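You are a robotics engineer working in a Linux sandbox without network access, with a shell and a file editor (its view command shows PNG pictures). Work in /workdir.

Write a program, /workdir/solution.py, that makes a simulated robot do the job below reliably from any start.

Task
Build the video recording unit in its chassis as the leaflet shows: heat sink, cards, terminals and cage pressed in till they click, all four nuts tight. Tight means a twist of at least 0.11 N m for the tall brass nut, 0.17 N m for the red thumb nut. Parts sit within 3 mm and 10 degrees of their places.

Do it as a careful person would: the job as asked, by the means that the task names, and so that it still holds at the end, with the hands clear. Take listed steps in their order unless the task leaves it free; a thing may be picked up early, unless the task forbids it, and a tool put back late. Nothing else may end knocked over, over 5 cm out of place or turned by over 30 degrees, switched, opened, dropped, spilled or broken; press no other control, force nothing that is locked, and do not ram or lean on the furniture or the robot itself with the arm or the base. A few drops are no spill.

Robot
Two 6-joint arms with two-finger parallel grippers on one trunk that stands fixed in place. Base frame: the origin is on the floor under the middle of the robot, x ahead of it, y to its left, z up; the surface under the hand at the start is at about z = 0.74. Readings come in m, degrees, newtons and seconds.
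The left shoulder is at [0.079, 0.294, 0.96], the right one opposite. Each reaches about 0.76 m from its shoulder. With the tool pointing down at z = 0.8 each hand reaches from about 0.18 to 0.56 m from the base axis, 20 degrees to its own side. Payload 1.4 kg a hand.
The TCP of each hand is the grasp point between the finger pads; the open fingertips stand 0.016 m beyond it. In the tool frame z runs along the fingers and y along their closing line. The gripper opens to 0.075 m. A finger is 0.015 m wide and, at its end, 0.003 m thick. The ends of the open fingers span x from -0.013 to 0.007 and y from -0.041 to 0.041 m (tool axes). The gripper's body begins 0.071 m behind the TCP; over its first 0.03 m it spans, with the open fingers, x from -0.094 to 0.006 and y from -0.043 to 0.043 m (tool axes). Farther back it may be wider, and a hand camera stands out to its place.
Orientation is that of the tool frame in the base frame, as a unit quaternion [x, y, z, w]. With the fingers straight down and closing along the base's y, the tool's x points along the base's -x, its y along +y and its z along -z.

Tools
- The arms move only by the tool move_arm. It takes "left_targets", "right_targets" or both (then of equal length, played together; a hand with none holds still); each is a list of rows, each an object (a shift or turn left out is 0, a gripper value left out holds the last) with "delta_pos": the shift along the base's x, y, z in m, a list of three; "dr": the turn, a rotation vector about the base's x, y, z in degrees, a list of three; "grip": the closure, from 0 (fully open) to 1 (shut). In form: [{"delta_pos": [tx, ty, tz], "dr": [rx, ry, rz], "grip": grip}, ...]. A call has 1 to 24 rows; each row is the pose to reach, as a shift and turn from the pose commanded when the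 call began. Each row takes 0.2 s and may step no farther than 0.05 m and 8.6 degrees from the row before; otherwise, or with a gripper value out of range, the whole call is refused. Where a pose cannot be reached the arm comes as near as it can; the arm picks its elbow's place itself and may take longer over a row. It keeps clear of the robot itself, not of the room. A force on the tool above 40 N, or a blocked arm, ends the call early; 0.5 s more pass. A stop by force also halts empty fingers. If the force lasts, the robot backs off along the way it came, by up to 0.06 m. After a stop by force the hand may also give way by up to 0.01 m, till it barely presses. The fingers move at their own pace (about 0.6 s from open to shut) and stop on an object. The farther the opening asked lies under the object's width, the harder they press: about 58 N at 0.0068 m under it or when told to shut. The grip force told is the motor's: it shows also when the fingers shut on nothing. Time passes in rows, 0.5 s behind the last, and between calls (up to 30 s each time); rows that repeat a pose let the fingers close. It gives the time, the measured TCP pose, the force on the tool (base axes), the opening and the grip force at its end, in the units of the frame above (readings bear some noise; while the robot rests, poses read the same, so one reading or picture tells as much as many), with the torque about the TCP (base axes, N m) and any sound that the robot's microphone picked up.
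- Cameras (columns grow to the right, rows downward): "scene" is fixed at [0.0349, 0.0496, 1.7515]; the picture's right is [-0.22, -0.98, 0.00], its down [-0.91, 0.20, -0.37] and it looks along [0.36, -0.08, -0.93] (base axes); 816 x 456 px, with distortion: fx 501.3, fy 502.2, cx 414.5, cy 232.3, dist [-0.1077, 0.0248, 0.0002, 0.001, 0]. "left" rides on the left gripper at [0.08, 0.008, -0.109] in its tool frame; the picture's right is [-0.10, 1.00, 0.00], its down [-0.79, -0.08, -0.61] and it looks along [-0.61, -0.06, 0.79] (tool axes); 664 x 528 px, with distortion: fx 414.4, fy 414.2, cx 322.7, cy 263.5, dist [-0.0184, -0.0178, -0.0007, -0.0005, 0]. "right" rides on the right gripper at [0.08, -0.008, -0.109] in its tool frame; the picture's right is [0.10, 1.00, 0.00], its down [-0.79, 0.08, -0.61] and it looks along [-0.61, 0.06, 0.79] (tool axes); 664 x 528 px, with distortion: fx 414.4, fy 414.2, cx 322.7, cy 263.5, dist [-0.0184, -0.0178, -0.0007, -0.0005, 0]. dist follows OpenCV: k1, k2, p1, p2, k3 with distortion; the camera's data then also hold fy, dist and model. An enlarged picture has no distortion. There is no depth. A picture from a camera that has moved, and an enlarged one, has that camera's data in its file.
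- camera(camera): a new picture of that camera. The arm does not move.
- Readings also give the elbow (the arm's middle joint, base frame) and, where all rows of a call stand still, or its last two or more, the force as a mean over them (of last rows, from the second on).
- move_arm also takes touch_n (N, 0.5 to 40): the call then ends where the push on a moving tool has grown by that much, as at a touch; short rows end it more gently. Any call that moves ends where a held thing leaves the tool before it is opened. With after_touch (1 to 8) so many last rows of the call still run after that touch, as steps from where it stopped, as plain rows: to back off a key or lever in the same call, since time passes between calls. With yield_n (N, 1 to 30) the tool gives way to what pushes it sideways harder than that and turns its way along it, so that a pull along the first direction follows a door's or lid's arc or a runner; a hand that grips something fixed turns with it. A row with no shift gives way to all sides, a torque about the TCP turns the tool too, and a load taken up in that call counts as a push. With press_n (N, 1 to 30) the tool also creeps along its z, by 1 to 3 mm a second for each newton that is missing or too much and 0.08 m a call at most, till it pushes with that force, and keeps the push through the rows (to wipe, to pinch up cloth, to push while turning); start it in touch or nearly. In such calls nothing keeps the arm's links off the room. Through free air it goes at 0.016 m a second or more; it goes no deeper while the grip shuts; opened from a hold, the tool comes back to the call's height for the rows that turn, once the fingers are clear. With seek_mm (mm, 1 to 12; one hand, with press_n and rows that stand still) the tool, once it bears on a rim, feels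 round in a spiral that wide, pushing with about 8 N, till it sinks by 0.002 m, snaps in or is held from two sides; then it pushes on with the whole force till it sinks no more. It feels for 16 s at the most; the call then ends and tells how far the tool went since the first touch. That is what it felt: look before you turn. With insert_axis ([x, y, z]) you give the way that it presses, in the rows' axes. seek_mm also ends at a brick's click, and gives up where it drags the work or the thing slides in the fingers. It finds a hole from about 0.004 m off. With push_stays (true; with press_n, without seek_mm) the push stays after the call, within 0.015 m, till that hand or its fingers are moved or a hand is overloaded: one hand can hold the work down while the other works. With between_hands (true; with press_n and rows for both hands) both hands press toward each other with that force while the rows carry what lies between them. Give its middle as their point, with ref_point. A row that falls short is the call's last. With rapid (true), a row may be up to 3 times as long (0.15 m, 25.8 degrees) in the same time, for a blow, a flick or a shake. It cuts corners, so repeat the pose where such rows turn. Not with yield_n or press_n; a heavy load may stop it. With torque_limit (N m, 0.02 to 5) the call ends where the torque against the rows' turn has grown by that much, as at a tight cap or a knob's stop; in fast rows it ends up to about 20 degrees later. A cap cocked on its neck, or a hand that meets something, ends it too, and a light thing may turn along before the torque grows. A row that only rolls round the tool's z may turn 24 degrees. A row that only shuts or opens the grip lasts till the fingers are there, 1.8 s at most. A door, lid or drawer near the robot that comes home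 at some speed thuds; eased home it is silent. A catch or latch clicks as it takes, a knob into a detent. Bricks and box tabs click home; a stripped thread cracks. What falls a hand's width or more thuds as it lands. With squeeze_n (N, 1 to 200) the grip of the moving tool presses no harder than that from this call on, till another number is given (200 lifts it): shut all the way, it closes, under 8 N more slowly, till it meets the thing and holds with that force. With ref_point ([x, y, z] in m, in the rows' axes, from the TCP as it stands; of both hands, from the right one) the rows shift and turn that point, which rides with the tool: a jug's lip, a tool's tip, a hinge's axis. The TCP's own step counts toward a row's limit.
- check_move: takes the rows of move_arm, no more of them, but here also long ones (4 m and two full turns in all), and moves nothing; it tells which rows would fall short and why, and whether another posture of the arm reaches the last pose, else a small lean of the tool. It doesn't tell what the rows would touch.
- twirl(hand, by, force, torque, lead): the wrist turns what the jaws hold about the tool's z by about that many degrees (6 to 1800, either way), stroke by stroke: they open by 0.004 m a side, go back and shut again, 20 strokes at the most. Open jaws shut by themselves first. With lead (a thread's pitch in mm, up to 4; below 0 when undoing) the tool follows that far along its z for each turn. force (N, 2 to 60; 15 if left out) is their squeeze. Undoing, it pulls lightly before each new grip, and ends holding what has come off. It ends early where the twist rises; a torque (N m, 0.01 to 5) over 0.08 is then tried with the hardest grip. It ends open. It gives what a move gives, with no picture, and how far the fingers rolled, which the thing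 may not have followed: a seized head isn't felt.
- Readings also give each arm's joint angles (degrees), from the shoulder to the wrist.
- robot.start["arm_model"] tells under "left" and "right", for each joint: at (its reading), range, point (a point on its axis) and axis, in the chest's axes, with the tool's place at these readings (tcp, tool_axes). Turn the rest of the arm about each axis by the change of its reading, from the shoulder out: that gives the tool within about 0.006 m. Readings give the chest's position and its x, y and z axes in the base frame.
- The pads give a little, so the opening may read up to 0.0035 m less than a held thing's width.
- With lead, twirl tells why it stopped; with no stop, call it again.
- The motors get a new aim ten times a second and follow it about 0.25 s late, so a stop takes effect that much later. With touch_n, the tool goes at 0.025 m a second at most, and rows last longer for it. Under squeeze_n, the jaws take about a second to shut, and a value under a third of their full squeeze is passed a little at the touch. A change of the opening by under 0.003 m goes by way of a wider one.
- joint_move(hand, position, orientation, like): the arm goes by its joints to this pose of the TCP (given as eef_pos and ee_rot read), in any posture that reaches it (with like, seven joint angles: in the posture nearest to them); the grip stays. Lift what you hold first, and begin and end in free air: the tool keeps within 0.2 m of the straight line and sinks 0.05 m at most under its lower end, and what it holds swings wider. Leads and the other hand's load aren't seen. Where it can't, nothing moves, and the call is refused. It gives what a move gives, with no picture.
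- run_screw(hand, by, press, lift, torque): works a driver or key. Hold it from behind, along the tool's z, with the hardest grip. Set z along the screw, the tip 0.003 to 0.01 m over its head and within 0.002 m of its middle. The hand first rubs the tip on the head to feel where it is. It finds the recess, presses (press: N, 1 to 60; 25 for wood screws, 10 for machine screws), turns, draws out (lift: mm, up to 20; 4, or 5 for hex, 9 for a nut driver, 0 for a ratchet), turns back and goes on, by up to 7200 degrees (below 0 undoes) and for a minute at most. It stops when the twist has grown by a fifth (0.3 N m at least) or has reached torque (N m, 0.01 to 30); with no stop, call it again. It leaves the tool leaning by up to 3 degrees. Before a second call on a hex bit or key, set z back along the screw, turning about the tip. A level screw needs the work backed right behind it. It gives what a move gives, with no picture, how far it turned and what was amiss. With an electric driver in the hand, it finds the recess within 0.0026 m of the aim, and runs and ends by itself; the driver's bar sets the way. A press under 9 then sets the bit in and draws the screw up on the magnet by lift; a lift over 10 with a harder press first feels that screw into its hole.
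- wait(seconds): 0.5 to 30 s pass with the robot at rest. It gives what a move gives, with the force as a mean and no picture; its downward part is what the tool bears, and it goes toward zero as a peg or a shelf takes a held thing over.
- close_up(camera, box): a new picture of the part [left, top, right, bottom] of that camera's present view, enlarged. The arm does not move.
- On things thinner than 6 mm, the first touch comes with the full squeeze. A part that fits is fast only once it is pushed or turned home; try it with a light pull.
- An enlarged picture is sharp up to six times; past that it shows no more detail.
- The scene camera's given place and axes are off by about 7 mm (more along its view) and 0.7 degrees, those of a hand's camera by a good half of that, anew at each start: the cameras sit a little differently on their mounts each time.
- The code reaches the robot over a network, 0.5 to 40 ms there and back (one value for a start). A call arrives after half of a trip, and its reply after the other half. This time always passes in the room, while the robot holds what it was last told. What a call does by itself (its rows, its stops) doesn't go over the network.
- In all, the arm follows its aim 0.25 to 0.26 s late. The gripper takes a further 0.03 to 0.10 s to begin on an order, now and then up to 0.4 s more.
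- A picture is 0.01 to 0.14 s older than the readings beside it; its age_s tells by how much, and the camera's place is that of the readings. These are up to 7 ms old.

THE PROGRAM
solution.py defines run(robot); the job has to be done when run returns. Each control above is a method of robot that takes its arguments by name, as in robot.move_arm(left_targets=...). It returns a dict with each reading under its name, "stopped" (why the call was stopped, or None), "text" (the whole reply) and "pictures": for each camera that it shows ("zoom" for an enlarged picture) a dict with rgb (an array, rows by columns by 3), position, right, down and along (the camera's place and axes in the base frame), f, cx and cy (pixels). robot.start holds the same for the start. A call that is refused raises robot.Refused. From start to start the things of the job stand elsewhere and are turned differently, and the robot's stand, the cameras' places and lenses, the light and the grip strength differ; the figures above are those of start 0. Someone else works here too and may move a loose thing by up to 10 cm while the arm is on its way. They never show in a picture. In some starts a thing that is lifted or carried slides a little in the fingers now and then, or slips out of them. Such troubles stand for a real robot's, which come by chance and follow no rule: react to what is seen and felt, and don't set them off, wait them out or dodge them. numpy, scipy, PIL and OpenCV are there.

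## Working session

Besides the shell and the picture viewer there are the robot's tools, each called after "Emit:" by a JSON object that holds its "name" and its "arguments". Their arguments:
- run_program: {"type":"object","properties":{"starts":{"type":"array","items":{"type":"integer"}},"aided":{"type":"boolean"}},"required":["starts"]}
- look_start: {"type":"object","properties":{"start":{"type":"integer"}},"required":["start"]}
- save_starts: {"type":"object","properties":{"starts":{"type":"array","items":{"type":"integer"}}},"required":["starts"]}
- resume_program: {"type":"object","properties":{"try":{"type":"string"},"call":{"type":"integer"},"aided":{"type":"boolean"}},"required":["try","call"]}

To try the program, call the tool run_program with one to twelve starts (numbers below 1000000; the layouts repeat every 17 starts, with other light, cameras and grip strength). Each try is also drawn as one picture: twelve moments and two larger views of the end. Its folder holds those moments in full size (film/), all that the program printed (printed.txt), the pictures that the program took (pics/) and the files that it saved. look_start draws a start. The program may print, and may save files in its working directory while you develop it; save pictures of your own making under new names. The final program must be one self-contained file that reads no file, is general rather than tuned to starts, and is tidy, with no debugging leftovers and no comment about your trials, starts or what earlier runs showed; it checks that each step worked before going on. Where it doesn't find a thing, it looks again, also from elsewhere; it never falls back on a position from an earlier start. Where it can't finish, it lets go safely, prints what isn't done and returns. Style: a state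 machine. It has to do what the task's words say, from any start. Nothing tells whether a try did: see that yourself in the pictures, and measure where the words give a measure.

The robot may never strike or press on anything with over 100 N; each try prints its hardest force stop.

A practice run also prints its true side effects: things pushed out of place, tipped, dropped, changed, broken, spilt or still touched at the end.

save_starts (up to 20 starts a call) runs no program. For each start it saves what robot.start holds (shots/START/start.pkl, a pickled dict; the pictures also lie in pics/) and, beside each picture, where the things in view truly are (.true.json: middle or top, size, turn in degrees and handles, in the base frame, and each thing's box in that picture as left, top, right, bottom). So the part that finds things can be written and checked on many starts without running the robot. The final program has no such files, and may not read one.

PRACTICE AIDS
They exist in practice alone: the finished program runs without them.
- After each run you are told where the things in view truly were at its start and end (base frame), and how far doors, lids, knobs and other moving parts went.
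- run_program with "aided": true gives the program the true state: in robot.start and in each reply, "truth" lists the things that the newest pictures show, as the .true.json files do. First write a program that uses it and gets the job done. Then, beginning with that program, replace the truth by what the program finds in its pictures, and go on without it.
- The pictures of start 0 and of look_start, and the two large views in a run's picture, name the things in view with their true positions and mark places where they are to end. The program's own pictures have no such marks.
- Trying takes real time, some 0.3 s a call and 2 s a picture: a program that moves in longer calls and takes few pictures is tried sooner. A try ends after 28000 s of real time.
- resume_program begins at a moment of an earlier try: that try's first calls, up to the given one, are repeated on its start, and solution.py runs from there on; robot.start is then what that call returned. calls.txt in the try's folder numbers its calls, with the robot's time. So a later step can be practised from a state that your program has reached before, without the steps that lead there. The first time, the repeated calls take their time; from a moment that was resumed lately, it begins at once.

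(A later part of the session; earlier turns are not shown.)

```bash
cd /workdir; cat src/i_search.py src/j_bench.py
```

```text
# ---------------------------------------------------------------------------------------------- finding the parts

CELLS, SHIFTS, FINE, SPINS = 10, 8, 4, 24
HALF_TURN = [np.eye(3), spin(180 * Z)]
SYMMETRIES = {"heat sink": HALF_TURN, "power card": HALF_TURN, "memory card": HALF_TURN, "filter": HALF_TURN,
              "terminal": HALF_TURN, "cage": HALF_TURN, "disk": HALF_TURN, "coin cell": HALF_TURN,
              "fan": [R @ spin(a * X) for R in HALF_TURN for a in (0, 90, 180, 270)]}
ROUND = {"brass nut": Z, "red nut": Z, "coin cell": Y}
ALWAYS_UPRIGHT = ("board", "lid")


def facing(direction):
    """A rotation whose z axis is the given direction."""
    return spin(swing(Z, direction))


def sight_lines(kind):
    """Directions from which a part looks different (its own frame)."""
    if kind in ROUND:
        return [spin(a * X) @ Z for a in range(0, 181, 12)]
    k = np.arange(170) + 0.5
    z = 1 - 2 * k / len(k)
    lines = np.c_[np.sqrt(1 - z * z)[:, None] * np.c_[np.cos(2.39996 * k), np.sin(2.39996 * k)], z]
    merit = np.array([lines @ R.T @ (0.3, 0.5, 0.8) for R in SYMMETRIES.get(kind, HALF_TURN[:1])])
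    return lines[(merit[0] > merit.max(0) - 0.12) & ((z > 0.2) | (kind not in ALWAYS_UPRIGHT))]


@functools.lru_cache(3)
def templates(kind):
    """Rotations of a part relative to a camera, and for each the edges and colours that it shows, cell by cell."""
    model, side = MODELS[kind], 2 * CELLS + 3
    cell, distance = model.radius / CELLS, max(280, 4 * model.radius)
    grid = np.array([(u, v, 0) for u in np.arange(-CELLS, CELLS, 0.7) for v in np.arange(-CELLS, CELLS, 0.7)])
    rotations, blocks = [], []
    turns = np.array([spin(a * Z) for a in np.arange(SPINS) * 360 / SPINS])
    for line in sight_lines(kind):
        R, eye = facing(-line), model.middle + distance * line
        p, t = model.outline(eye)
        keep = ~model.hides(eye, p)
        p, t = (p[keep] - model.middle) @ R, t[keep] @ R
        names = model.colours_seen(eye, model.middle + cell * grid @ R.T)
        places = np.vstack([p * distance / (distance + p[:, 2:]) / cell, grid[names != ""]])
        weights = np.r_[np.hypot(t[:, 0], t[:, 1]) * model.step / cell, np.full(len(places) - len(p), 0.49)]
        normals = np.arctan2(t[:, 0], -t[:, 1]) / np.pi + 2 * np.arange(SPINS)[:, None] / SPINS
        planes = np.c_[np.round(normals * DIRECTIONS).astype(int) % DIRECTIONS,
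                       np.tile([DIRECTIONS + COLOURS.index(n) for n in names[names != ""]], (SPINS, 1))]
        u, v = np.clip(np.round(places @ turns[:, :2].transpose(0, 2, 1)).astype(int) + CELLS + 1, 0, side - 1).T
        rows = np.broadcast_to(np.arange(SPINS)[:, None], planes.shape)
        block_ = sparse.csr_matrix((np.tile(weights, SPINS).astype(np.float32),
                                    (rows.ravel(), ((planes * side + v.T) * side + u.T).ravel())),
                                   (SPINS, (DIRECTIONS + len(COLOURS)) * side * side))
        block_.data = np.minimum(block_.data, np.where(block_.indices < DIRECTIONS * side * side, 1, 2)).astype(np.float32)
        blocks.append(block_)
        rotations.append(turns @ R.T)
    return np.vstack(rotations), sparse.vstack(blocks).tocsr()


def hidden(view, pixels, covers, depth):
    """Which pixels are outside the picture or show one of the covers nearer than depth."""
    eye, ends = view.T[:3, 3], view.T[:3, 3] + depth * view.rays(pixels)
    result = ~view.inside(pixels, 0)
    for model, T in covers:
        result |= model.hides(apply(inv(T), eye), apply(inv(T), ends), model.halo)
    return result


def rough_poses(kind, view, place, covers, white, count):
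    """The poses near a place that best explain the edges and colours there, whichever way up."""
    model, eye = MODELS[kind], view.T[:3, 3]
    cell, distance, side = model.radius / CELLS, np.linalg.norm(place - eye), 2 * (CELLS + SHIFTS) + 3
    R = view.T[:3, :3] @ facing(view.T[:3, :3].T @ (place - eye))
    patch_ = view.redrawn(R, FINE * distance / cell, FINE * side)
    J = patch_.tensor(0)
    planes = [edge_strength(J, k * np.pi / DIRECTIONS) for k in range(DIRECTIONS)]
    planes = [cv2.dilate(p, np.ones((5, 5))) for p in planes]
    planes = np.dstack([p - 0.15 - 0.5 * cv2.blur(p, (31, 31)) for p in planes] + [COLOUR_WEIGHT * colour_odds(patch_.rgb, white)])
    planes = planes.reshape(side, FINE, side, FINE, -1).mean((1, 3))
    centres = FINE * np.stack(np.meshgrid(np.arange(side), np.arange(side)), -1).reshape(-1, 2) + (FINE - 1) / 2
    pixels = view.pixels(eye + 100 * patch_.rays(centres))
    planes[hidden(view, pixels, covers, (place - eye) @ view.T[:3, 2]).reshape(side, side)] = 0
    windows = np.lib.stride_tricks.sliding_window_view(planes.transpose(2, 0, 1), (2 * SHIFTS + 1,) * 2, (1, 2))
    rotations, matrix = templates(kind)
    scores = matrix @ windows.reshape(-1, (2 * SHIFTS + 1) ** 2).astype(np.float32)
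    rotations, best = R @ rotations, scores.max(1)
    lean = np.degrees(np.arccos(np.clip(np.abs(rotations[:, 2]).max(1), 0, 1)))
    merit = best - 0.004 * best.max() * np.maximum(lean - 8, 0)
    if kind in ALWAYS_UPRIGHT:
        merit[rotations[:, 2, 2] < 0.85] = -np.inf
    poses = []
    while len(poses) < count and np.isfinite(merit.max()):
        k = merit.argmax()
        dv, du = np.divmod(scores[k].argmax(), 2 * SHIFTS + 1)
        middle = place + cell * R @ (du - SHIFTS, dv - SHIFTS, 0)
        poses.append(pose(middle - rotations[k] @ model.middle, rotations[k]))
        merit[likeness(kind, rotations, rotations[k]) < 22] = -np.inf
    return poses


def likeness(kind, rotations, R):
    """The angle between each of a stack of rotations and R, apart from turns that leave the part the same."""
    twins = np.array([R @ S for S in SYMMETRIES.get(kind, HALF_TURN[:1])])
    if kind in ROUND:
        cosines = (rotations @ ROUND[kind]) @ (twins @ ROUND[kind]).T
    else:
        cosines = (np.einsum("...ij,kij->...k", rotations, twins) - 1) / 2
    return np.degrees(np.arccos(np.clip(cosines.max(-1), -1, 1)))


def lowered(model, T, way):
    """The pose moved along a direction till the part touches the mat or the table."""
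    for _ in range(3):
        points = apply(T, model.skin)
        T = shifted(T, -way / way[2] * np.percentile(points[:, 2] - ground(points), 1))
    return T


def levelled(kind, T):
    """The nearest pose in which the part lies square, and the angle to it."""
    model, up = MODELS[kind], T[2, :3]
    ups = [sign * axis for axis in np.eye(3) for sign in (1, -1)]
    if kind in ROUND:
        ups = [ROUND[kind], -ROUND[kind], unit(up - (up @ ROUND[kind]) * ROUND[kind] + 1e-9 * X)]
    turn = swing(T[:3, :3] @ max(ups, key=lambda axis: axis @ up), Z)
    return turned(T, turn, apply(T, model.middle)), np.linalg.norm(turn)


def colour_match(model, T, view, covers, white):
    """The mean odds of the model's colours where it shows, and that area in squared radii and as a share."""
    eye, middle = view.T[:3, 3], apply(T, model.middle)
    steps = np.linspace(-1, 1, 41) * model.radius
    points = middle + np.stack(np.meshgrid(steps, steps, [0]), -1).reshape(-1, 3) @ facing(middle - eye).T
    names = model.colours_seen(apply(inv(T), eye), apply(inv(T), points))
    pixels = view.pixels(points[names != ""])
    shown = ~hidden(view, pixels, covers, (middle - eye) @ view.T[:3, 2])
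    if shown.sum() < 10:
        return 0.0, 0.0, 0.0
    u, v = np.round(pixels[shown]).astype(int).T
    odds = colour_odds(view.smooth()[v, u][None], white)[0]
    odds = odds[np.arange(len(u)), [COLOURS.index(n) for n in names[names != ""][shown]]]
    return float(odds.mean()), len(u) / 400, float(shown.mean())


def judged(model, found, view, covers, white):
    """Adds to a fit how well the colours agree, which share of the part shows, and a merit to compare fits by."""
    found.colour, area, found.shown = colour_match(model, found.T, view, covers, white)
    length = found.count * model.step / model.radius * max(len(model.edges()[0]) / 750, 1)
    found.merit = CELLS * (found.score - 0.3) * length + COLOUR_WEIGHT * CELLS ** 2 * found.colour * area
    return found


def refined(kind, view, T, covers, white):
    """Fits a part that lies loose, square on the ground if the picture allows that."""
    model, eye = MODELS[kind], view.T[:3, 3]
    blurs = tuple(np.geomspace(model.radius / CELLS, max(0.22, model.radius / 150), 5))
    T = lowered(model, T, apply(T, model.middle) - eye)
    found = fit(model, [view], T, trust((10, 10, 3), 15), blurs, covers, most=250)
    square, lean = levelled(kind, found.T)
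    if lean < 25:
        square = lowered(model, square, apply(square, model.middle) - eye)
        square = fit(model, [view], square, trust((5, 5, 0.5), (0.4, 0.4, 10)), blurs[2 * (lean < 4):], covers, most=250)
        found = square if square.score > found.score - 0.03 else found
    return judged(model, found, view, covers, white)


def right_way_round(view, T, covers):
    """The lid's pose or the same turned by half, whichever has the holes where the picture shows them."""
    def holes(T):
        p, t = along(MODELS["lid"].marks, 0.7)
        pixels, normals = image_normals(view, apply(T, p), t @ T[:3, :3].T)
        shown = ~hidden(view, pixels, covers, np.linalg.norm(apply(T, p[0]) - view.T[:3, 3]) - 30)
        shade = shades(view.rgb).mean(2)
        contrasts = []
        for ring_ in np.split(np.arange(len(p)), 2):
            if shown[ring_].all():
                (u, v), r = pixels[ring_].mean(0).round().astype(int), int(np.ptp(pixels[ring_], axis=0).max()) + 1
                around = shade[max(v - r, 0):v + r + 1, max(u - r, 0):u + r + 1]
                contrasts.append(np.abs(cv2.blur(around, (r // 3 + 1,) * 2) - np.median(around)).max())
        return min(contrasts, default=0.2)

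    return max((T, T @ pose(R=HALF_TURN[1])), key=holes)


def recognise(kind, view, place, covers, white, guesses=()):
    """The best fit of a part near a place."""
    poses = [*guesses, *rough_poses(kind, view, place, covers, white, 7)]
    best = max((refined(kind, view, T, covers, white) for T in poses), key=lambda found: found.merit)
    if kind == "lid":
        best.T = right_way_round(view, best.T, covers)
    return best

# ------------------------------------------------------------------------------------------- what lies where

# For each kind of part: how many there are, the colours that give it away and the least area (mm^2) of each.
SIGNS = {"lid": (1, {"black": 6000}), "board": (1, {"pcb": 1500}), "cage": (1, {"teal": 1500}),
         "disk": (2, {"label": 2000}), "filter": (1, {"blue": 100}), "memory card": (1, {"blue": 150}),
         "power card": (1, {"red": 40, "yellow": 40}), "fan": (1, {"black": 200}), "heat sink": (1, {"steel": 150}),
         "coin cell": (1, {"steel": 50}), "terminal": (2, {"green": 60}), "brass nut": (2, {"brass": 60}),
         "red nut": (2, {"red": 100})}
KEPT_IN = {"disk a": "disk", "disk b": "disk", "filter": "filter", "memory card": "memory card", "coin cell": "coin cell"}
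FIELD_CELL = 2.5
FIELD = np.stack(np.meshgrid(np.arange(-315, 150, FIELD_CELL), np.arange(-365, 430, FIELD_CELL), [0], indexing="ij"), -1)[:, :, 0]
CELLS_SEARCHED = FIELD[4::6, 4::6].reshape(-1, 3)
FOG = Model([box((-330, 140), (-380, 430), (0, 92), "fog")])
OFF_TABLE = Model([box((-900, TABLE_FRONT - 3), (-900, 900), (TABLE_Z - 2, TABLE_Z), "floor")])


class Thing:
    """A part, its pose in the world (in the tool's frame while it is held) and the information on that pose."""

    def __init__(self, kind, T, info, eye=None):
        self.kind, self.T, self.info, self.eye, self.seated = kind, T, info, eye, False

    @property
    def model(self):
        return MODELS[self.kind]

    @property
    def middle(self):
        return apply(self.T, self.model.middle)


def silhouettes(view, covers):
    """The pixels that these models take up."""
    mask = np.zeros(view.size[::-1], np.uint8)
    for model, T in covers:
        local = inv(view.T) @ T
        for solid in model.solids:
            q = apply(local, solid.corners)
            front, behind = q[q[:, 2] > 15], q[q[:, 2] <= 15]
            if len(front):
                a, b = np.repeat(front, len(behind), 0), np.tile(behind, (len(front), 1))
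                q = np.vstack([front, a + (b - a) * (a[:, 2:] - 15) / (a[:, 2:] - b[:, 2:])])
                cv2.fillConvexPoly(mask, cv2.convexHull((view.centre + view.f * q[:, :2] / q[:, 2:]).astype(np.int32)), 1)
    return cv2.dilate(mask, np.ones((7, 7))) > 0


def on_field(view, image, z):
    """A picture's values at the cells of the field, taken at that height; 0 outside the picture."""
    return cv2.remap(np.float32(image), np.float32(view.pixels(FIELD + z * Z)), None, cv2.INTER_LINEAR)


def leads(kind, view, odds, free):
    """The places where the colours of a kind of part show, the likeliest first."""
    model = MODELS[kind]
    z = min(model.high[2] / 2, 8 if model.radius < 60 else 40)
    size = int(1.3 * model.radius / FIELD_CELL) | 1
    strength = np.min([cv2.boxFilter(on_field(view, np.clip(2.5 * odds[..., COLOURS.index(colour)] - 0.75, 0, 1) * free, z),
                                     -1, (size, size), normalize=False) * FIELD_CELL ** 2 / area
                       for colour, area in SIGNS[kind][1].items()], 0)
    strength = cv2.blur(strength, (size // 2 | 1,) * 2)
    places = []
    while strength.max() > 1 and len(places) < 4:
        place = FIELD[np.unravel_index(strength.argmax(), strength.shape)]
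        places.append(place + z * Z)
        strength[np.linalg.norm(FIELD - place, axis=2) < 1.7 * model.radius] = 0
    return places


def convincing(found):
    return found.score > 0.64 and found.colour > 0.05 and found.shown > 0.55 and found.score + 0.3 * found.colour > 0.8


def around(place, radius):
    return place + radius * np.vstack([np.eye(3), -np.eye(3)])


class Bench:
    """The parts that are known to lie on the table or to sit in the unit."""

    def __init__(self, kit):
        self.trunk = inv(kit)
        self.things = [Thing(kind, pose((*HOLDERS[holder][0], 0)), trust((1.5, 1.5, 0.5), 3)) for holder, kind in KEPT_IN.items()]
        self.looks, self.cache = [], {}

    def loose(self, kind):
        return [thing for thing in self.things if thing.kind == kind and not thing.seated]

    def missing(self, kind):
        return SIGNS[kind][0] - sum(thing.kind == kind for thing in self.things)

    def remembered(self, name, things, make):
        key = [(thing.kind, thing.T.tobytes()) for thing in things]
        if self.cache.get(name, [None])[0] != key:
            self.cache.pop(name, None)
            self.cache[name] = key, make([(thing.model, thing.T) for thing in things])
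        return self.cache[name][1]

    def relief(self, but=None):
        return self.remembered(("relief", but is None), [thing for thing in self.things if thing is not but],
                               lambda models: Relief([*models, (TRUNK, self.trunk)]))

    def fog(self):
        """The relief to keep to while parts may lie anywhere."""
        return self.remembered("fog", [thing for thing in self.things if thing.seated],
                               lambda models: Relief([*models, (FOG, HERE), (TRUNK, self.trunk)]))

    def unit(self):
        """The mat and the chassis with what has been built in."""
        def joined(models):
            return Model(KIT.solids + [solid.moved(T) for model, T in models for solid in model.solids],
                         [apply(T, mark) for model, T in models for mark in model.marks], 2.0)

        return self.remembered("unit", [thing for thing in self.things if thing.seated], joined)

    def covers(self, eye, place, radius, but=None):
        """The pieces of things that may stand between the eye and a ball."""
        covers = []
        for model, T in [(CHASSIS, HERE), (FIXTURES, HERE), (TRUNK_SEEN, self.trunk)] + [
                (thing.model, thing.T) for thing in self.things if thing is not but]:
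            middles, way = apply(T, model.balls[0]) - eye, place - eye
            share = np.clip(middles @ way / (way @ way), 0, 1)
            near = np.linalg.norm(middles - np.outer(share, way), axis=1) < model.balls[1] + radius * share + 3
            if near.any():
                covers.append((Model([solid for solid, keep in zip(model.solids, near) if keep], halo=0.4), T))
        return covers

    def look(self, arm, points=None):
        """A picture whose pose has been corrected by the fixed things in it, and the score of that correction."""
        view = arm.picture(points)
        score = register(arm, view, [(thing.model, thing.T) for thing in self.things if not thing.seated], self.unit())
        if score and points is None and len(arm.whites) < 5:
            plain = ~silhouettes(view, [*arm.cover(), (FIXTURES, HERE), *self.solid_things()])
            plain = (on_field(view, plain, 0) > 0.99) & (ground(FIELD) == 0)
            if plain.sum() > 1500:
                arm.whites.append(np.median(shades(on_field(view, view.rgb, 0)[plain]), 0))
        return view, score

    def solid_things(self):
        return [(CHASSIS, HERE), (SURROUNDINGS, HERE), (TRUNK_SEEN, self.trunk)] + [(thing.model, thing.T) for thing in self.things]

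    def identify(self, arm, view, kind, place, known=None):
        """The best fit of a part near a place, with the arm's own doubt taken into its information."""
        covers = arm.cover() + self.covers(view.T[:3, 3], place, 1.5 * MODELS[kind].radius, known)
        found = recognise(kind, view, place, covers, arm.white, [known.T] if known else [])
        found.info = np.linalg.inv(4 * np.linalg.inv(found.info) + np.linalg.inv(trust(1.5, 0.4)))
        snap(f"{kind} {found.score:.2f} c{found.colour:.2f} s{found.shown:.2f}", view, [(MODELS[kind], found.T)], covers)  #d
        return found

    def examine(self, arm, view):
        """Follows up the leads to missing parts in a picture, and notes what the picture has covered."""
        odds, zooms, open_leads = colour_odds(view.smooth(), arm.white), [], []
        taken = silhouettes(view, [*arm.cover(), (OFF_TABLE, HERE), *self.solid_things()])
        for kind in SIGNS:
            radius = MODELS[kind].radius
            for place in leads(kind, view, odds, ~taken)[:self.missing(kind) + 1] if self.missing(kind) > 0 else ():
                if self.missing(kind) == 0 or np.linalg.norm(place - view.T[:3, 3]) > 480 + radius:
                    continue
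                if not in_picture(arm, arm.T[None], around(place, 0.5 * radius)).mean() > 0.6:
                    open_leads.append(place)
                    continue
                if not any(np.linalg.norm(place - spot) < 0.4 * size and 1 <= size / radius < 1.6 for spot, size, _ in zooms[-1:]):
                    zooms.append((place, radius, arm.picture(around(place, 1.5 * radius + 6))))
                found = self.identify(arm, zooms[-1][2], kind, place)
                debug(f"  lead {kind} at {place.round()}: {found.score:.2f} c{found.colour:.2f} s{found.shown:.2f}")  #d
                if convincing(found) and self.admit(Thing(kind, found.T, found.info, view.T[:3, 3])):
                    taken |= silhouettes(view, [(MODELS[kind], found.T)])
                elif found.score > 0.5 and found.colour > 0.3:
                    open_leads.append(place)
        seen = self.in_sight(arm, arm.T[None])[0].astype(float)
        for place in open_leads:
            seen[np.linalg.norm(CELLS_SEARCHED - place, axis=1) < 25] = -1
        self.looks.append((view.T[:3, 3], seen))

    def admit(self, thing):
        """Takes a newly found part in, unless it is only a piece of a larger one."""
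        def overlap(a, b):
            return a.eye is not None and b.model.hides(apply(inv(b.T), a.eye), apply(inv(b.T) @ a.T, a.model.skin), 4).mean() > 0.7

        if any(overlap(thing, other) for other in self.things if other.model.radius >= thing.model.radius):
            return False
        self.things = [other for other in self.things if other.seated or other.model.radius > thing.model.radius
                       or not overlap(other, thing)] + [thing]
        return True

    def in_sight(self, arm, poses):
        """For each tool pose: which cells the hand's camera sees from near and from above."""
        eyes, cells = (poses @ arm.mount)[:, :3, 3], CELLS_SEARCHED + 6 * Z
        way = eyes[:, None] - cells
        distance = np.linalg.norm(way, axis=2)
        seen = in_picture(arm, poses, cells) & (distance < 470) & (way[..., 2] > 0.62 * distance)
        relief = self.relief()
        for eye, row in zip(eyes, seen):
            row[row] = relief.shows(eye, cells[row])
        return seen

    def best_vantage(self, arm, interest, rng):
        """The tool pose that shows most of the interesting cells from a new side, and how much that is."""
        interest = interest * (self.relief().height(CELLS_SEARCHED) < 16) + 1e-9
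        for _, seen in self.looks:
            interest = interest * np.choose((seen + 1).astype(int), (2, 1, 0.12))
        interest = np.minimum(interest, 6)
        targets = CELLS_SEARCHED[rng.choice(len(interest), 700, p=interest / interest.sum())]
        poses = vantages(arm, targets, (240, 400), rng, 48)[:110]
        poses = poses[self.fog().room(poses, arm.shell()) > TRANSIT_ROOM]
        poses = poses[apply(inv(self.trunk), (poses @ arm.mount)[:, :3, 3])[:, 0] > 170]
        if not len(poses):
            return None, 0.0
        worth = self.in_sight(arm, poses) * interest
        eyes = (poses @ arm.mount)[:, :3, 3]
        for eye, seen in self.looks:
            alike = np.exp(-np.linalg.norm(eyes - eye, axis=1) ** 2 / 110 ** 2)
            worth *= 1 - 0.9 * np.outer(alike, seen != 0)
        gain = worth.sum(1) / (1 + np.abs(arm.readings(poses) - arm.q).max(1) / 300)
        return poses[gain.argmax()], gain.max()
```

```bash
cd /workdir; cat src/k_plan.py src/p_job.py tmp/t30.py dev/runner.py dev/off.py build.py dev/cfg.json
```

```text
# ---------------------------------------------------------------------------------------------- choosing grasps

# Where each part may be gripped: closing axis, the box between the two faces, and what such a grip costs extra.
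HANDLES = {
    "board": [(1, (-12, 6), (-30, -18), (2, 14.7), 0), (0, (-12, 6), (-30, -18), (2, 14.7), 0.5),
              (1, (-12, 12), (37.8, 46.2), (2, 8.6), 3), (0, (-42.2, -33.8), (-16, 16), (2, 8.7), 3)],
    "brass nut": [(1, (-0.5, 0.5), (-8, 8), (13.5, 21.5), 0)],
    "red nut": [(1, (-0.5, 0.5), (-12, 12), (5.5, 13.5), 0)],
    "coin cell": [(1, (-7, 7), (-1.6, 1.6), (5, 19), 0), (0, (-10, 10), (-1.6, 1.6), (8, 12), 3)],
    "heat sink": [(1, (-16, 16), (-16, 16), (0, 18.3), 0), (0, (-16, 16), (-16, 16), (0, 18.3), 0.7)],
    "power card": [(1, (-8, 8), (-5, 5), (10.8, 28.8), 0), (0, (-21, 21), (-1, 1), (0, 32), 0.5)],
    "memory card": [(1, (-1, 1), (-27, 27), (0, 28), 0.5), (0, (-2.2, 2.2), (-12, 12), (10, 25), 0)],
    "terminal": [(1, (-5, 5), (-12, 12), (6, 18), 0), (0, (-5, 5), (-12, 12), (6, 18), 0)],
    "fan": [(1, (-5, 5), (-20, 20), (0, 40), 0), (0, (-5, 5), (-20, 20), (0, 40), 0.5)],
    "filter": [(1, (-1.5, 1.5), (-20, 20), (0, 56), 0.5), (0, (-1.5, 1.5), (-15, 15), (42, 56), 0)],
    "cage": [(1, (-22, 22), (-1.9, 1.9), (20, 40), 0), (1, (-20, 20), (-27, 27), (5, 22), 2)],
    "disk": [(1, (-25, 25), (-7.5, 7.5), (40, 70), 0)],
    "lid": [(0, (-13, 13), (-24, 24), (67, 83), 0)]}
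# The axes that may point up when a part is laid down on the way, and the holders that keep it upright.
RESTS = {"board": [Z], "brass nut": [Z, X, -Z], "red nut": [Z, X, -Z], "coin cell": [Y], "heat sink": [Z, X, Y],
         "power card": [Y], "memory card": [X], "terminal": [Z, X, Y], "fan": [Z, X], "filter": [X], "cage": [Z],
         "disk": [], "lid": [Z]}
STANDS = {"power card": ["power card"], "memory card": ["memory card"], "coin cell": ["coin cell"], "filter": ["filter"],
          "disk": ["disk a", "disk b"]}
PICK_GAP, RELEASE_GAP, LEAST_ROOM, REGRASP = 3.5, 2.2, 0.6, 6.0


class Grips:
    """Tool poses in a part's frame, with their widths and costs. Those of a group have the same orientation."""

    def __init__(self, poses, width, cost, group):
        self.poses, self.width, self.cost, self.group = map(np.array, (poses, width, cost, group))
        self.first = np.flatnonzero(np.diff(self.group, prepend=-1))

    def least(self, values):
        return np.minimum.reduceat(values, self.first)


@functools.lru_cache(2)
def grips_of(kind):
    """All ways to lay the finger pads on a handle; a wide patch of contact near the part's middle is cheap."""
    rows = []
    for axis, *ranges, extra in HANDLES[kind]:
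        closing, (across, height) = np.eye(3)[axis], [np.linspace(*ranges[k], int(np.ptp(ranges[k])) + 1) for k in (1 - axis, 2)]
        face = np.mean(ranges[axis]) * closing + np.array([a * np.eye(3)[1 - axis] + h * Z for a in across for h in height])
        middle = face.mean(0)
        for sign, turn in itertools.product((1, -1), range(0, 360, 3)):
            z = spin(turn * closing) @ -Z
            if z[2] > -0.4 and kind in ("board", "cage", "disk", "lid"):
                continue
            R = np.array([np.cross(sign * closing, z), sign * closing, z]).T
            local = (face - middle) @ R
            near = local[:, 2].min()
            places = np.array([(x, 0, near + depth - 16) for depth in (6, 8, 10, 12.5, 15, 18, 22, 27) for x in (-6, -3, 0, 3, 6, 10, 14)])
            x, z = (local[:, k] - places[:, k, None] for k in (0, 2))
            on = (x < FINGER_FRONT - 1.5) & (z < 14.5) & (z > -12) & (x > FINGER[0][1] + 2 + 0.87 * (z - 16))
            count = np.maximum(on.sum(1), 1)
            centre = on @ face / count[:, None]
            spread = np.sqrt(np.maximum(on @ (face ** 2).sum(1) / count - (centre ** 2).sum(1), 1e-6))
            off = np.abs(centre[:, 1 - axis] - middle[1 - axis])
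            rim = np.abs((on * x).sum(1) / count + 2)
            cost = extra + (2.6 / spread) ** 2 + (off / 7) ** 2 + (rim / 9) ** 2
            group = rows[-1][3] + 1 if rows else 0
            rows += [(pose(middle + R @ p, R), np.ptp(ranges[axis]), c, group) for p, c in zip(places, cost) if c < extra + 4.5]
    return Grips(*zip(*rows))


def twins(kind, T):
    """All poses in which a part looks just as at T."""
    if kind not in ROUND:
        return np.array([T @ pose(R=S) for S in SYMMETRIES.get(kind, HALF_TURN[:1])])
    axis, middle = ROUND[kind], MODELS[kind].middle
    poses = np.array([T @ turned(HERE, a * axis, middle) for a in range(360)])
    level = np.abs(poses[:, 2, 1 if axis[2] else 0])
    if axis[2] and abs(T[2, 2]) > 0.94:
        return poses[::10]
    order = np.argsort(np.where((level <= np.roll(level, 1)) & (level <= np.roll(level, -1)), level, 9))[:2]
    return poses[order] if axis[2] or abs(T[2, 1]) < 0.9 else poses[::15]


def posture_cost(arm, tools):
    """Joints near their limits, a leaning hand and a camera that looks along the table all cost."""
    spare = arm.reach(tools)
    lean, sight = (np.degrees(np.arccos(np.clip(-tools[..., 2, :3] @ axis, -1, 1))) for axis in (Z, arm.mount[:3, 2]))
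    cost = (np.maximum(12 - spare, 0) / 6) ** 2 + (lean / 60) ** 2 + (np.maximum(sight - 55, 0) / 22) ** 2
    return np.where((spare > LEEWAY) & (lean < 70), cost, np.inf)


def room_cost(room, gap_):
    return np.where(room > LEAST_ROOM, (np.maximum(min(gap_, 3) - room, 0) / 1.3) ** 2, np.inf)


class Site:
    """What it costs an arm to hold a part at any of some poses with each grip. The costs start as lower bounds."""

    def __init__(self, arm, relief, grips, poses, gap_, wanted=True, extra=0.0):
        self.arm, self.relief, self.grips, self.poses, self.gap = arm, relief, grips, poses, gap_
        self.base = np.full((len(poses), len(grips.cost)), np.inf)
        for row, T, more in zip(self.base, poses, np.broadcast_to(extra, len(poses))):
            tools = T @ grips.poses[grips.first]
            slope = np.degrees(np.arcsin(np.abs(tools[:, 2, 1]).clip(0, 1)))
            rough = np.where((slope < 32) & (arm.reach(tools) > -6) & (tools[:, 2, 2] < -0.3), (slope / 16) ** 2, np.inf)
            some = np.flatnonzero(np.isfinite(rough[grips.group]) & wanted)
            row[some] = posture_cost(arm, T @ grips.poses[some]) + rough[grips.group[some]] + more
        self.cost, self.sure = self.base.copy(), ~np.isfinite(self.base)
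        self.measure(*np.nonzero(~self.sure), True)

    def measure(self, k, i, rough=False):
        for width in np.unique(self.grips.width[i]):
            some = (self.grips.width[i] == width) & ~self.sure[k, i]
            a, b = k[some], i[some]
            room = self.relief.room(self.poses[a] @ self.grips.poses[b], hand_shell(self.arm.side, width + 2 * self.gap, rough))
            self.cost[a, b] = self.base[a, b] + room_cost(room, self.gap)
            self.sure[a, b] = not rough


def cheapest(sites, extra=0.0, bound=np.inf):
    """The cheapest grip that serves at all the sites: its cost, its number and the part's pose at each site."""
    for _ in range(30):
        total = sites[0].grips.cost + extra + sum(site.cost.min(0) for site in sites)
        best = np.argsort(total)[:24]
        best = best[total[best] < bound]
        choices = [site.cost[:, best].argmin(0) for site in sites]
        sure = np.all([site.sure[k, best] for site, k in zip(sites, choices)], 0)
        if not len(best):
            break
        n = sure.argmax()
        if sure[n] and total[best[n]] < total[best[0]] + 0.3:
            return total[best[n]], best[n], [site.poses[k[n]] for site, k in zip(sites, choices)]
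        for site, k in zip(sites, choices):
            site.measure(k, best)
    return np.inf, None, None


def on_ground(model, R):
    """The pose with that orientation in which the part touches z = 0 with its middle over the origin."""
    return pose(-(R @ model.middle) * (1, 1, 0) - (model.corners @ R[2]).min() * Z, R)


class Rest:
    """One way of putting a part down, and the places (frames on the ground) where there is room for it."""

    def __init__(self, kind, relief, rng, up=None, holder=None):
        model, R = MODELS[kind], np.eye(3) if holder else spin(swing(up, Z))
        self.holder, self.T = holder, on_ground(model, R)
        angles = np.array([(0, 0, 0)] + [a * axis for axis in (X, Y) for a in (-6, -3, 3, 6)], float)
        angles = angles[:1] if model.radius > 45 else angles * (0.7 if holder else 1)
        self.leans = np.array([on_ground(model, spin(a) @ R) for a in angles])
        self.leans[:, :2, 3] *= not holder
        self.lean_costs = (np.linalg.norm(angles, axis=1) / (3 if holder else 5)) ** 2
        if holder:
            self.places = np.array([pose((*HOLDERS[holder][0], 0), R) for R in HALF_TURN])
            if (relief.height(self.places[:1, :3, 3]) > 1).any():
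                self.places = self.places[:0]
            return
        corners = apply(self.T, model.corners)
        foot = np.array([(x, y, 0) for x, y in itertools.product(
            *(np.linspace(a, b, int((b - a) / 9) + 2) for a, b in zip(corners.min(0)[:2], corners.max(0)[:2])))])
        count = 4000 if model.radius < 45 else 12000
        places = np.tile(HERE, (count, 1, 1))
        places[:, :3, :3] = Rotation.from_rotvec(np.outer(rng.integers(0, 24, count) * 15, Z), degrees=True).as_matrix()
        places[:, :2, 3] = rng.uniform((TABLE_FRONT + 25, -335), (90, 390), (count, 2))
        places[:, 2, 3] = ground(places[:, :3, 3])
        for points in (foot[[0, -1, len(foot) // 2]], foot):
            points = points @ places[:, :3, :3].transpose(0, 2, 1) + places[:, None, :3, 3]
            edge = np.min([ground(points + 9 * d) for d in (X, -X, Y, -Y)], 0)
            flat = (relief.height(points, 5) < points[..., 2] + 0.5) & (edge == points[..., 2]) & (points[..., 0] > TABLE_FRONT + 15)
            places = places[flat.all(1)]
        self.places = places[:450]

    def ground_costs(self, grips):
        """For each grip: what the ground alone makes it cost to take the part up, and to put it down."""
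        costs = []
        for T in self.leans:
            tools, cost = T @ grips.poses, np.full(len(grips.cost), np.inf)
            for width in np.unique(grips.width):
                some = (grips.width == width) & (np.abs(tools[:, 2, 1]) < 0.02) & (tools[:, 2, 2] < -0.3)
                shell = hand_shell("left", width, True)
                cost[some] = room_cost((tools[some, 2, :3] @ shell[:, :3].T - shell[:, 3]).min(1) + tools[some, 2, 3], 3)
            costs.append(cost)
        return costs[0], np.min(costs + self.lean_costs[:, None], 0)

    def place_costs(self, arm, relief, grips, useful):
        """Rough costs for each place and each useful group of grips."""
        costs = np.full((len(self.places), len(grips.first)), np.inf)
        tools = self.places[:, None] @ self.T @ grips.poses[grips.first[useful]]
        some = posture_cost(arm, tools)
        free = np.isfinite(some)
        tools = tools[free]
        tools[:, 2, 3] += 6
        some[free] += np.where(relief.room(tools, hand_shell(arm.side, 30, True)[::5]) > 0, 0, np.inf)
        costs[:, useful] = some
        return costs


class Move:
    """An arm takes a part with a grip and carries it from one pose to another: its seat, a holder or the ground."""

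    def __init__(self, side, grips, number, start, end, onto):
        self.side, self.grip, self.width = side, grips.poses[number], grips.width[number]
        self.start, self.end, self.onto = start, end, onto


def rests_of(kind, relief, rng):
    rests = [Rest(kind, relief, rng, up=up) for up in RESTS[kind]]
    return [rest for rest in rests + [Rest(kind, relief, rng, holder=name) for name in STANDS.get(kind, ())] if len(rest.places)]


def plan(bench, arms, thing, seats, prices, rng):
    """The next move that brings a part toward one of its seats. prices: extra costs for each arm and for a regrasp."""
    grips, relief = grips_of(thing.kind), bench.relief(thing)
    goals = np.vstack([twins(thing.kind, seat) for seat in seats])
    pick = {side: Site(arm, bench.relief(), grips, twins(thing.kind, thing.T), PICK_GAP, extra=prices[side]) for side, arm in arms.items()}
    seat = {side: Site(arm, relief, grips, goals, RELEASE_GAP) for side, arm in arms.items()}
    least, move = np.inf, None
    for side in arms:
        cost, number, poses = cheapest([pick[side], seat[side]], bound=least)
        if cost < least:
            least, move = cost, Move(side, grips, number, *poses, "seat")
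    debug(f"  direct {least:.1f}; pick", [round(cheapest([s])[0], 1) for s in pick.values()], "seat", [round(cheapest([s])[0], 1) for s in seat.values()])  #d
    step = prices["regrasp"]
    if least < step + 3:
        return least, move
    rests = rests_of(thing.kind, relief, rng)
    grounds = [rest.ground_costs(grips) for rest in rests]
    tables = [{side: rest.place_costs(arm, relief, grips, np.isfinite(grips.least(down))) for side, arm in arms.items()}
              for rest, (_, down) in zip(rests, grounds)]

    def over_places(table, costs):
        return np.min([(table[side] + grips.least(grips.cost + costs[side])).min(1) for side in arms], 0)

    onward = {side: np.full(len(grips.cost), np.inf) for side in arms}
    for again in range(3):
        ahead = [over_places(table, {side: up + np.minimum(seat[side].cost.min(0), onward[side]) for side in arms})
                 for table, (up, _) in zip(tables, grounds)]
        for side in arms if again < 2 and rests else ():
            onward[side] = step + 1 + np.min([down + (table[side] + value[:, None]).min(0)[grips.group]
                                              for table, value, (_, down) in zip(tables, ahead, grounds)], 0)
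    offers = sorted((total, n, j) for n, (table, value, (_, down)) in enumerate(zip(tables, ahead, grounds))
                    for j, total in enumerate(step + value + over_places(table, {s: down + pick[s].cost.min(0) for s in arms})))
    good = 0
    for total, n, j in offers[:70]:
        if total > least - 0.5 or good >= 12:
            break
        rest, (up, down) = rests[n], grounds[n]
        place, first, then = rest.places[j], (np.inf, None), np.inf
        for side, arm in arms.items():
            site = Site(arm, relief, grips, place @ rest.leans, PICK_GAP, np.isfinite(down + pick[side].cost.min(0)), rest.lean_costs)
            cost, number, poses = cheapest([pick[side], site], bound=min(first[0], least - step))
            if cost < first[0]:
                first = cost, Move(side, grips, number, *poses, rest.holder or "ground")
        for side, arm in arms.items() if first[1] else ():
            site = Site(arm, relief, grips, (place @ rest.T)[None], PICK_GAP, np.isfinite(up), 0.5 * (side != first[1].side))
            then = min(then, cheapest([site, seat[side]], bound=then)[0])
            then = min(then, cheapest([site], onward[side], then)[0])
        good += np.isfinite(then)
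        if first[0] + step + then < least:
            least, move = first[0] + step + then, first[1]
            move.rest = place @ rest.T
    return least, move

# ------------------------------------------------------------------------------------------------ state machine

class State(enum.Enum):
    FIND_KIT = "find_kit"
    SEARCH = "search"
    NEXT_STEP = "next_step"
    FINISH = "finish"
    DONE = "done"


class Job:
    """Each state is a method that does one step, checks it and returns the next state."""

    def __init__(self, robot):
        self.robot, self.state, self.rng = robot, State.FIND_KIT, np.random.default_rng(0)
        self.arms, self.arm, self.bench = {}, None, None
        self.wanted, self.near, self.looks_left = list(SIGNS), None, 16

    def step(self):
        self.state = getattr(self, self.state.value)()

    def park(self, arm):
        travel(arm, self.bench.fog(), PARK * (SIDES[arm.side], 1, 1, 1, 1, 1))

    def use(self, arm):
        """Lets this arm work: the other one gets out of its way, and the first time its errors are learnt."""
        if arm is not self.arm:
            self.park(next(other for other in self.arms.values() if other is not arm))
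            self.arm = arm
        if arm.mount is arm.told_mount:
            measure_mount(arm)
        for _ in range(8):
            sightings = [sighting[0] for sighting in arm.calibration.sightings]
            if len(sightings) >= 3 and arm.whites:
                return
            travel(arm, self.bench.fog(), chassis_vantage(arm, self.bench.fog(), sightings, self.rng))
            view, score = self.bench.look(arm)
            debug(f"{arm.side} sighting {score:.2f}")  #d
            if score and len(sightings) >= 2 and arm.whites:
                self.bench.examine(arm, view)
        raise Trouble(f"the {arm.side} camera does not find the kit")

    def find_kit(self):
        kit = find_kit(View(self.robot.start["pictures"]["scene"])).T
        self.arms = {side: Arm(self.robot, side, kit) for side in SIDES}
        self.bench = Bench(kit)
        self.use(self.arms["left"])
        return State.SEARCH

    def search(self):
        if not any(self.bench.missing(kind) for kind in self.wanted) or self.looks_left == 0:
            return State.NEXT_STEP
        self.looks_left -= 1
        interest = np.ones(len(CELLS_SEARCHED))
        offers = [(*self.bench.best_vantage(arm, interest, self.rng), arm) for arm in self.arms.values()]
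        T, gain, arm = max(offers, key=lambda offer: offer[1] * (4 if offer[2] is self.arm else 1))
        debug(f"search {arm.side} gains {[round(o[1]) for o in offers]} missing {[k for k in SIGNS if self.bench.missing(k)]}")  #d
        fresh = len(arm.calibration.sightings) < 3
        self.use(arm)
        if not fresh and T is not None:
            travel(arm, self.bench.fog(), T)
            self.bench.examine(arm, self.bench.look(arm)[0])
        return State.SEARCH

    def next_step(self):
        return State.FINISH

    def finish(self):
        return State.DONE


def run(robot):
    np.empty(30_000_000, np.uint8)
    job = Job(robot)
    while job.state is not State.DONE:
        job.step()
import sys; sys.path.insert(0,'/workdir/dev')
from off import *
S.debug=lambda *a:out.append(' '.join(map(str,a)).replace('np.float64','').replace('  ','')) if V else None
V=len(sys.argv)>2
B=pose(BOARD_AT)
STEPS=[('board',B)]+[('brass nut',pose((*s,10.6))) for s in STUDS]+[('coin cell',pose((-6,-5,10.6))),('heat sink',pose((6,39,11.5))),('power card',pose((20,77,10.6))),('memory card',pose((-28,27,10.6))),('terminal',pose((46,57,10.6))),('terminal',pose((46,25,10.6))),('fan',pose((-48,40,5))),('filter',pose((-58,40,5))),('cage',pose((0,-60,5))),('disk',pose((0,-44,7.3))),('disk',pose((0,-76,7.3))),('lid',pose((0,0,17)))]+[('red nut',pose((*p,84))) for p in POSTS]
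for n in map(int,sys.argv[1].split(',')):
    job=restore(f'runs/012_start{n}/end.pkl');b=job.bench;rng=np.random.default_rng(0);T,K=truth(n);t0=time.time()
    for t in list(b.things):
        if t.kind!='red nut' and t.kind not in KEPT_IN.values() and min(verdict(S,t.kind,t.T,x,K)[0] for x in T if KIND.get(x['name'])==t.kind)>25: b.things.remove(t)
    if n==3: b.things.append(Thing('red nut',pose((-281,-148,-10)),None))
    if n==13: b.things.append(Thing('red nut',pose((-272,-200,-10)),None))
    print('==',n,(K-(560,-13,750)).round())
    line=[]
    for kind,seat in STEPS:
        if not b.loose(kind): continue
        th=b.loose(kind)[0];out=[]
        for k in range(5):
            c,m=plan(b,job.arms,th,[seat],dict(left=0,right=0,regrasp=6),rng)
            if m is None: out.append('FAIL at %s up %s'%(th.middle.round(),th.T[2,:3]));break
            A,E=m.start@m.grip,m.end@m.grip
            out.append('%.0f%s w%d %d>%d%s'%(c,m.side[0],m.width,angle(A[:3,2],-Z),angle(E[:3,2],-Z),'' if m.onto=='seat' else ' '+m.onto[:4]))
            if m.onto=='seat': break
            th.T=m.rest
        th.T=seat;th.seated=True
        line.append(kind[:4]+'['+'; '.join(out)+']')
    print(*line,'%.0fs'%(time.time()-t0),flush=True)
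"""Runs the src modules with debugging output, state pickles and resume."""
from dbg import *
import os,time,io,json,traceback
S=load()
CFG=json.load(open('/workdir/dev/cfg.json'))
class Spy:
    def __init__(s,r): s.r=r;s.start=r.start;s.Refused=r.Refused;s.n=0;s.pics=0;s.t=r.start.get('t',0);s.truth={};s.see(r.start)
    def see(s,x):
        s.t=x.get('t',s.t)
        if x.get('truth'): s.last_truth=x['truth']
    def __getattr__(s,k):
        def f(**kw):
            s.n+=1;x=getattr(s.r,k)(**kw);s.see(x);s.pics+=k in('camera','close_up')
            if x.get('stopped') or 'out of reach' in x['text'] or 'sound' in x['text'].lower() and k!='camera' or CFG.get('verbose'): debug('  !!',k,x.get('stopped'),'|',' / '.join(l for l in x['text'].split('\n') if not l.startswith(('left_','right_','chest','t:')))[:300])
            s.last=x
            return x
        return f
SPY=None;LOG=None;NS=[0]
def debug(*a):
    print('%4d %6.1f'%(SPY.n,SPY.t),*a,file=LOG,flush=True)
def snap(name,view,items,covers=()):
    NS[0]+=1;os.makedirs('snaps',exist_ok=True)
    im=draw(S,view,items,covers);cv2.putText(im,'%d %s'%(SPY.n,name),(4,24),0,.8,(255,255,255),2)
    Image.fromarray(im).save('snaps/%04d_%03d.jpg'%(SPY.n,NS[0]%1000),quality=82)
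    if CFG.get('keep'):
        v=dict(rgb=cv2.imencode('.jpg',view.rgb,[1,97])[1],f=view.f,centre=view.centre,T=view.T,name=name,items=[T for m,T in items],kinds=[next((k for k,x in S.MODELS.items() if x is m),None) for m,T in items])
        pickle.dump(v,open('snaps/%04d_%03d.pkl'%(SPY.n,NS[0]%1000),'wb'))
S.debug=debug;S.snap=snap
class P(pickle.Pickler):
    def persistent_id(s,o): return 'robot' if o is SPY else None
def dump(job,path):
    c=None
    if job.bench: c,job.bench.cache=job.bench.cache,{}
    with open(path,'wb') as f: P(f).dump(job)
    if job.bench: job.bench.cache=c
def restore(path,robot=None):
    class U(pickle.Unpickler):
        def persistent_load(s,k): return robot
    return U(open(path,'rb')).load()
def run(robot):
    global SPY,LOG
    SPY=Spy(robot);LOG=open('debug.txt','w');os.makedirs('states',exist_ok=True);S.SPY=SPY
    if SPY.t>0:
        job=restore(CFG['resume'],SPY);SPY.n=int(os.path.basename(CFG['resume']).split('_')[0])
    else: job=S.Job(SPY)
    if CFG.get('hook'): exec(open(CFG['hook']).read(),dict(S.__dict__,S=S,job=job,SPY=SPY,CFG=CFG))
    n=0
    try:
        while job.state is not S.State.DONE:
            dump(job,'states/%04d_%s.pkl'%(SPY.n,job.state.value))
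            if CFG.get('until') and eval(CFG['until'],dict(S.__dict__,job=job,n=n,t=SPY.t)): break
            t0=time.process_time();st=job.state;job.step();n+=1
            if time.process_time()-t0>4: debug('  slow',st.value,'%.1f'%(time.process_time()-t0))
    except Exception:
        debug(traceback.format_exc());print(traceback.format_exc()[-500:])
    dump(job,'end.pkl');debug('end',job.state.value,'pics',SPY.pics,'cpu %.0f'%time.process_time())
    print('calls',SPY.n,'t',SPY.t,'pics',SPY.pics)
import sys,time,json,os; sys.path.insert(0,'/workdir/dev')
import runner
from runner import *
globals().update({k:v for k,v in S.__dict__.items() if not k.startswith('_') and k!='run'})
S.debug=lambda *a:print(*a);S.snap=lambda *a:None
from data import KIND,verdict
def truth(n):
    seen={}
    for c in ['scene','left','right']:
        for t in json.load(open(f'/workdir/shots/{n%17}/pics/000_{c}.true.json'))['things']: seen[(t['name'],tuple(t['centre']))]=t
    T=list(seen.values());K=np.array(next(t for t in T if t['name']=='dust filter')['centre'])*1000+(195,-17.85,0);K[2]=750
    return T,K
import glob,sys
if sys.argv[1:]==['dev']:
    open('solution.py','w').write("import sys; sys.path.insert(0,'/workdir/dev')\nfrom runner import run\n")
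else:
    text=''.join(l for f in sorted(glob.glob('src/*.py')) for l in open(f).read().replace('\n# ------','\n\n# ------',1).splitlines(True) if not l.rstrip().endswith('#d'))
    while '\n\n\n\n' in text: text=text.replace('\n\n\n\n','\n\n\n')
    open('solution.py','w').write(text);print(len(text.splitlines()),'lines')
{"keep":0}
```

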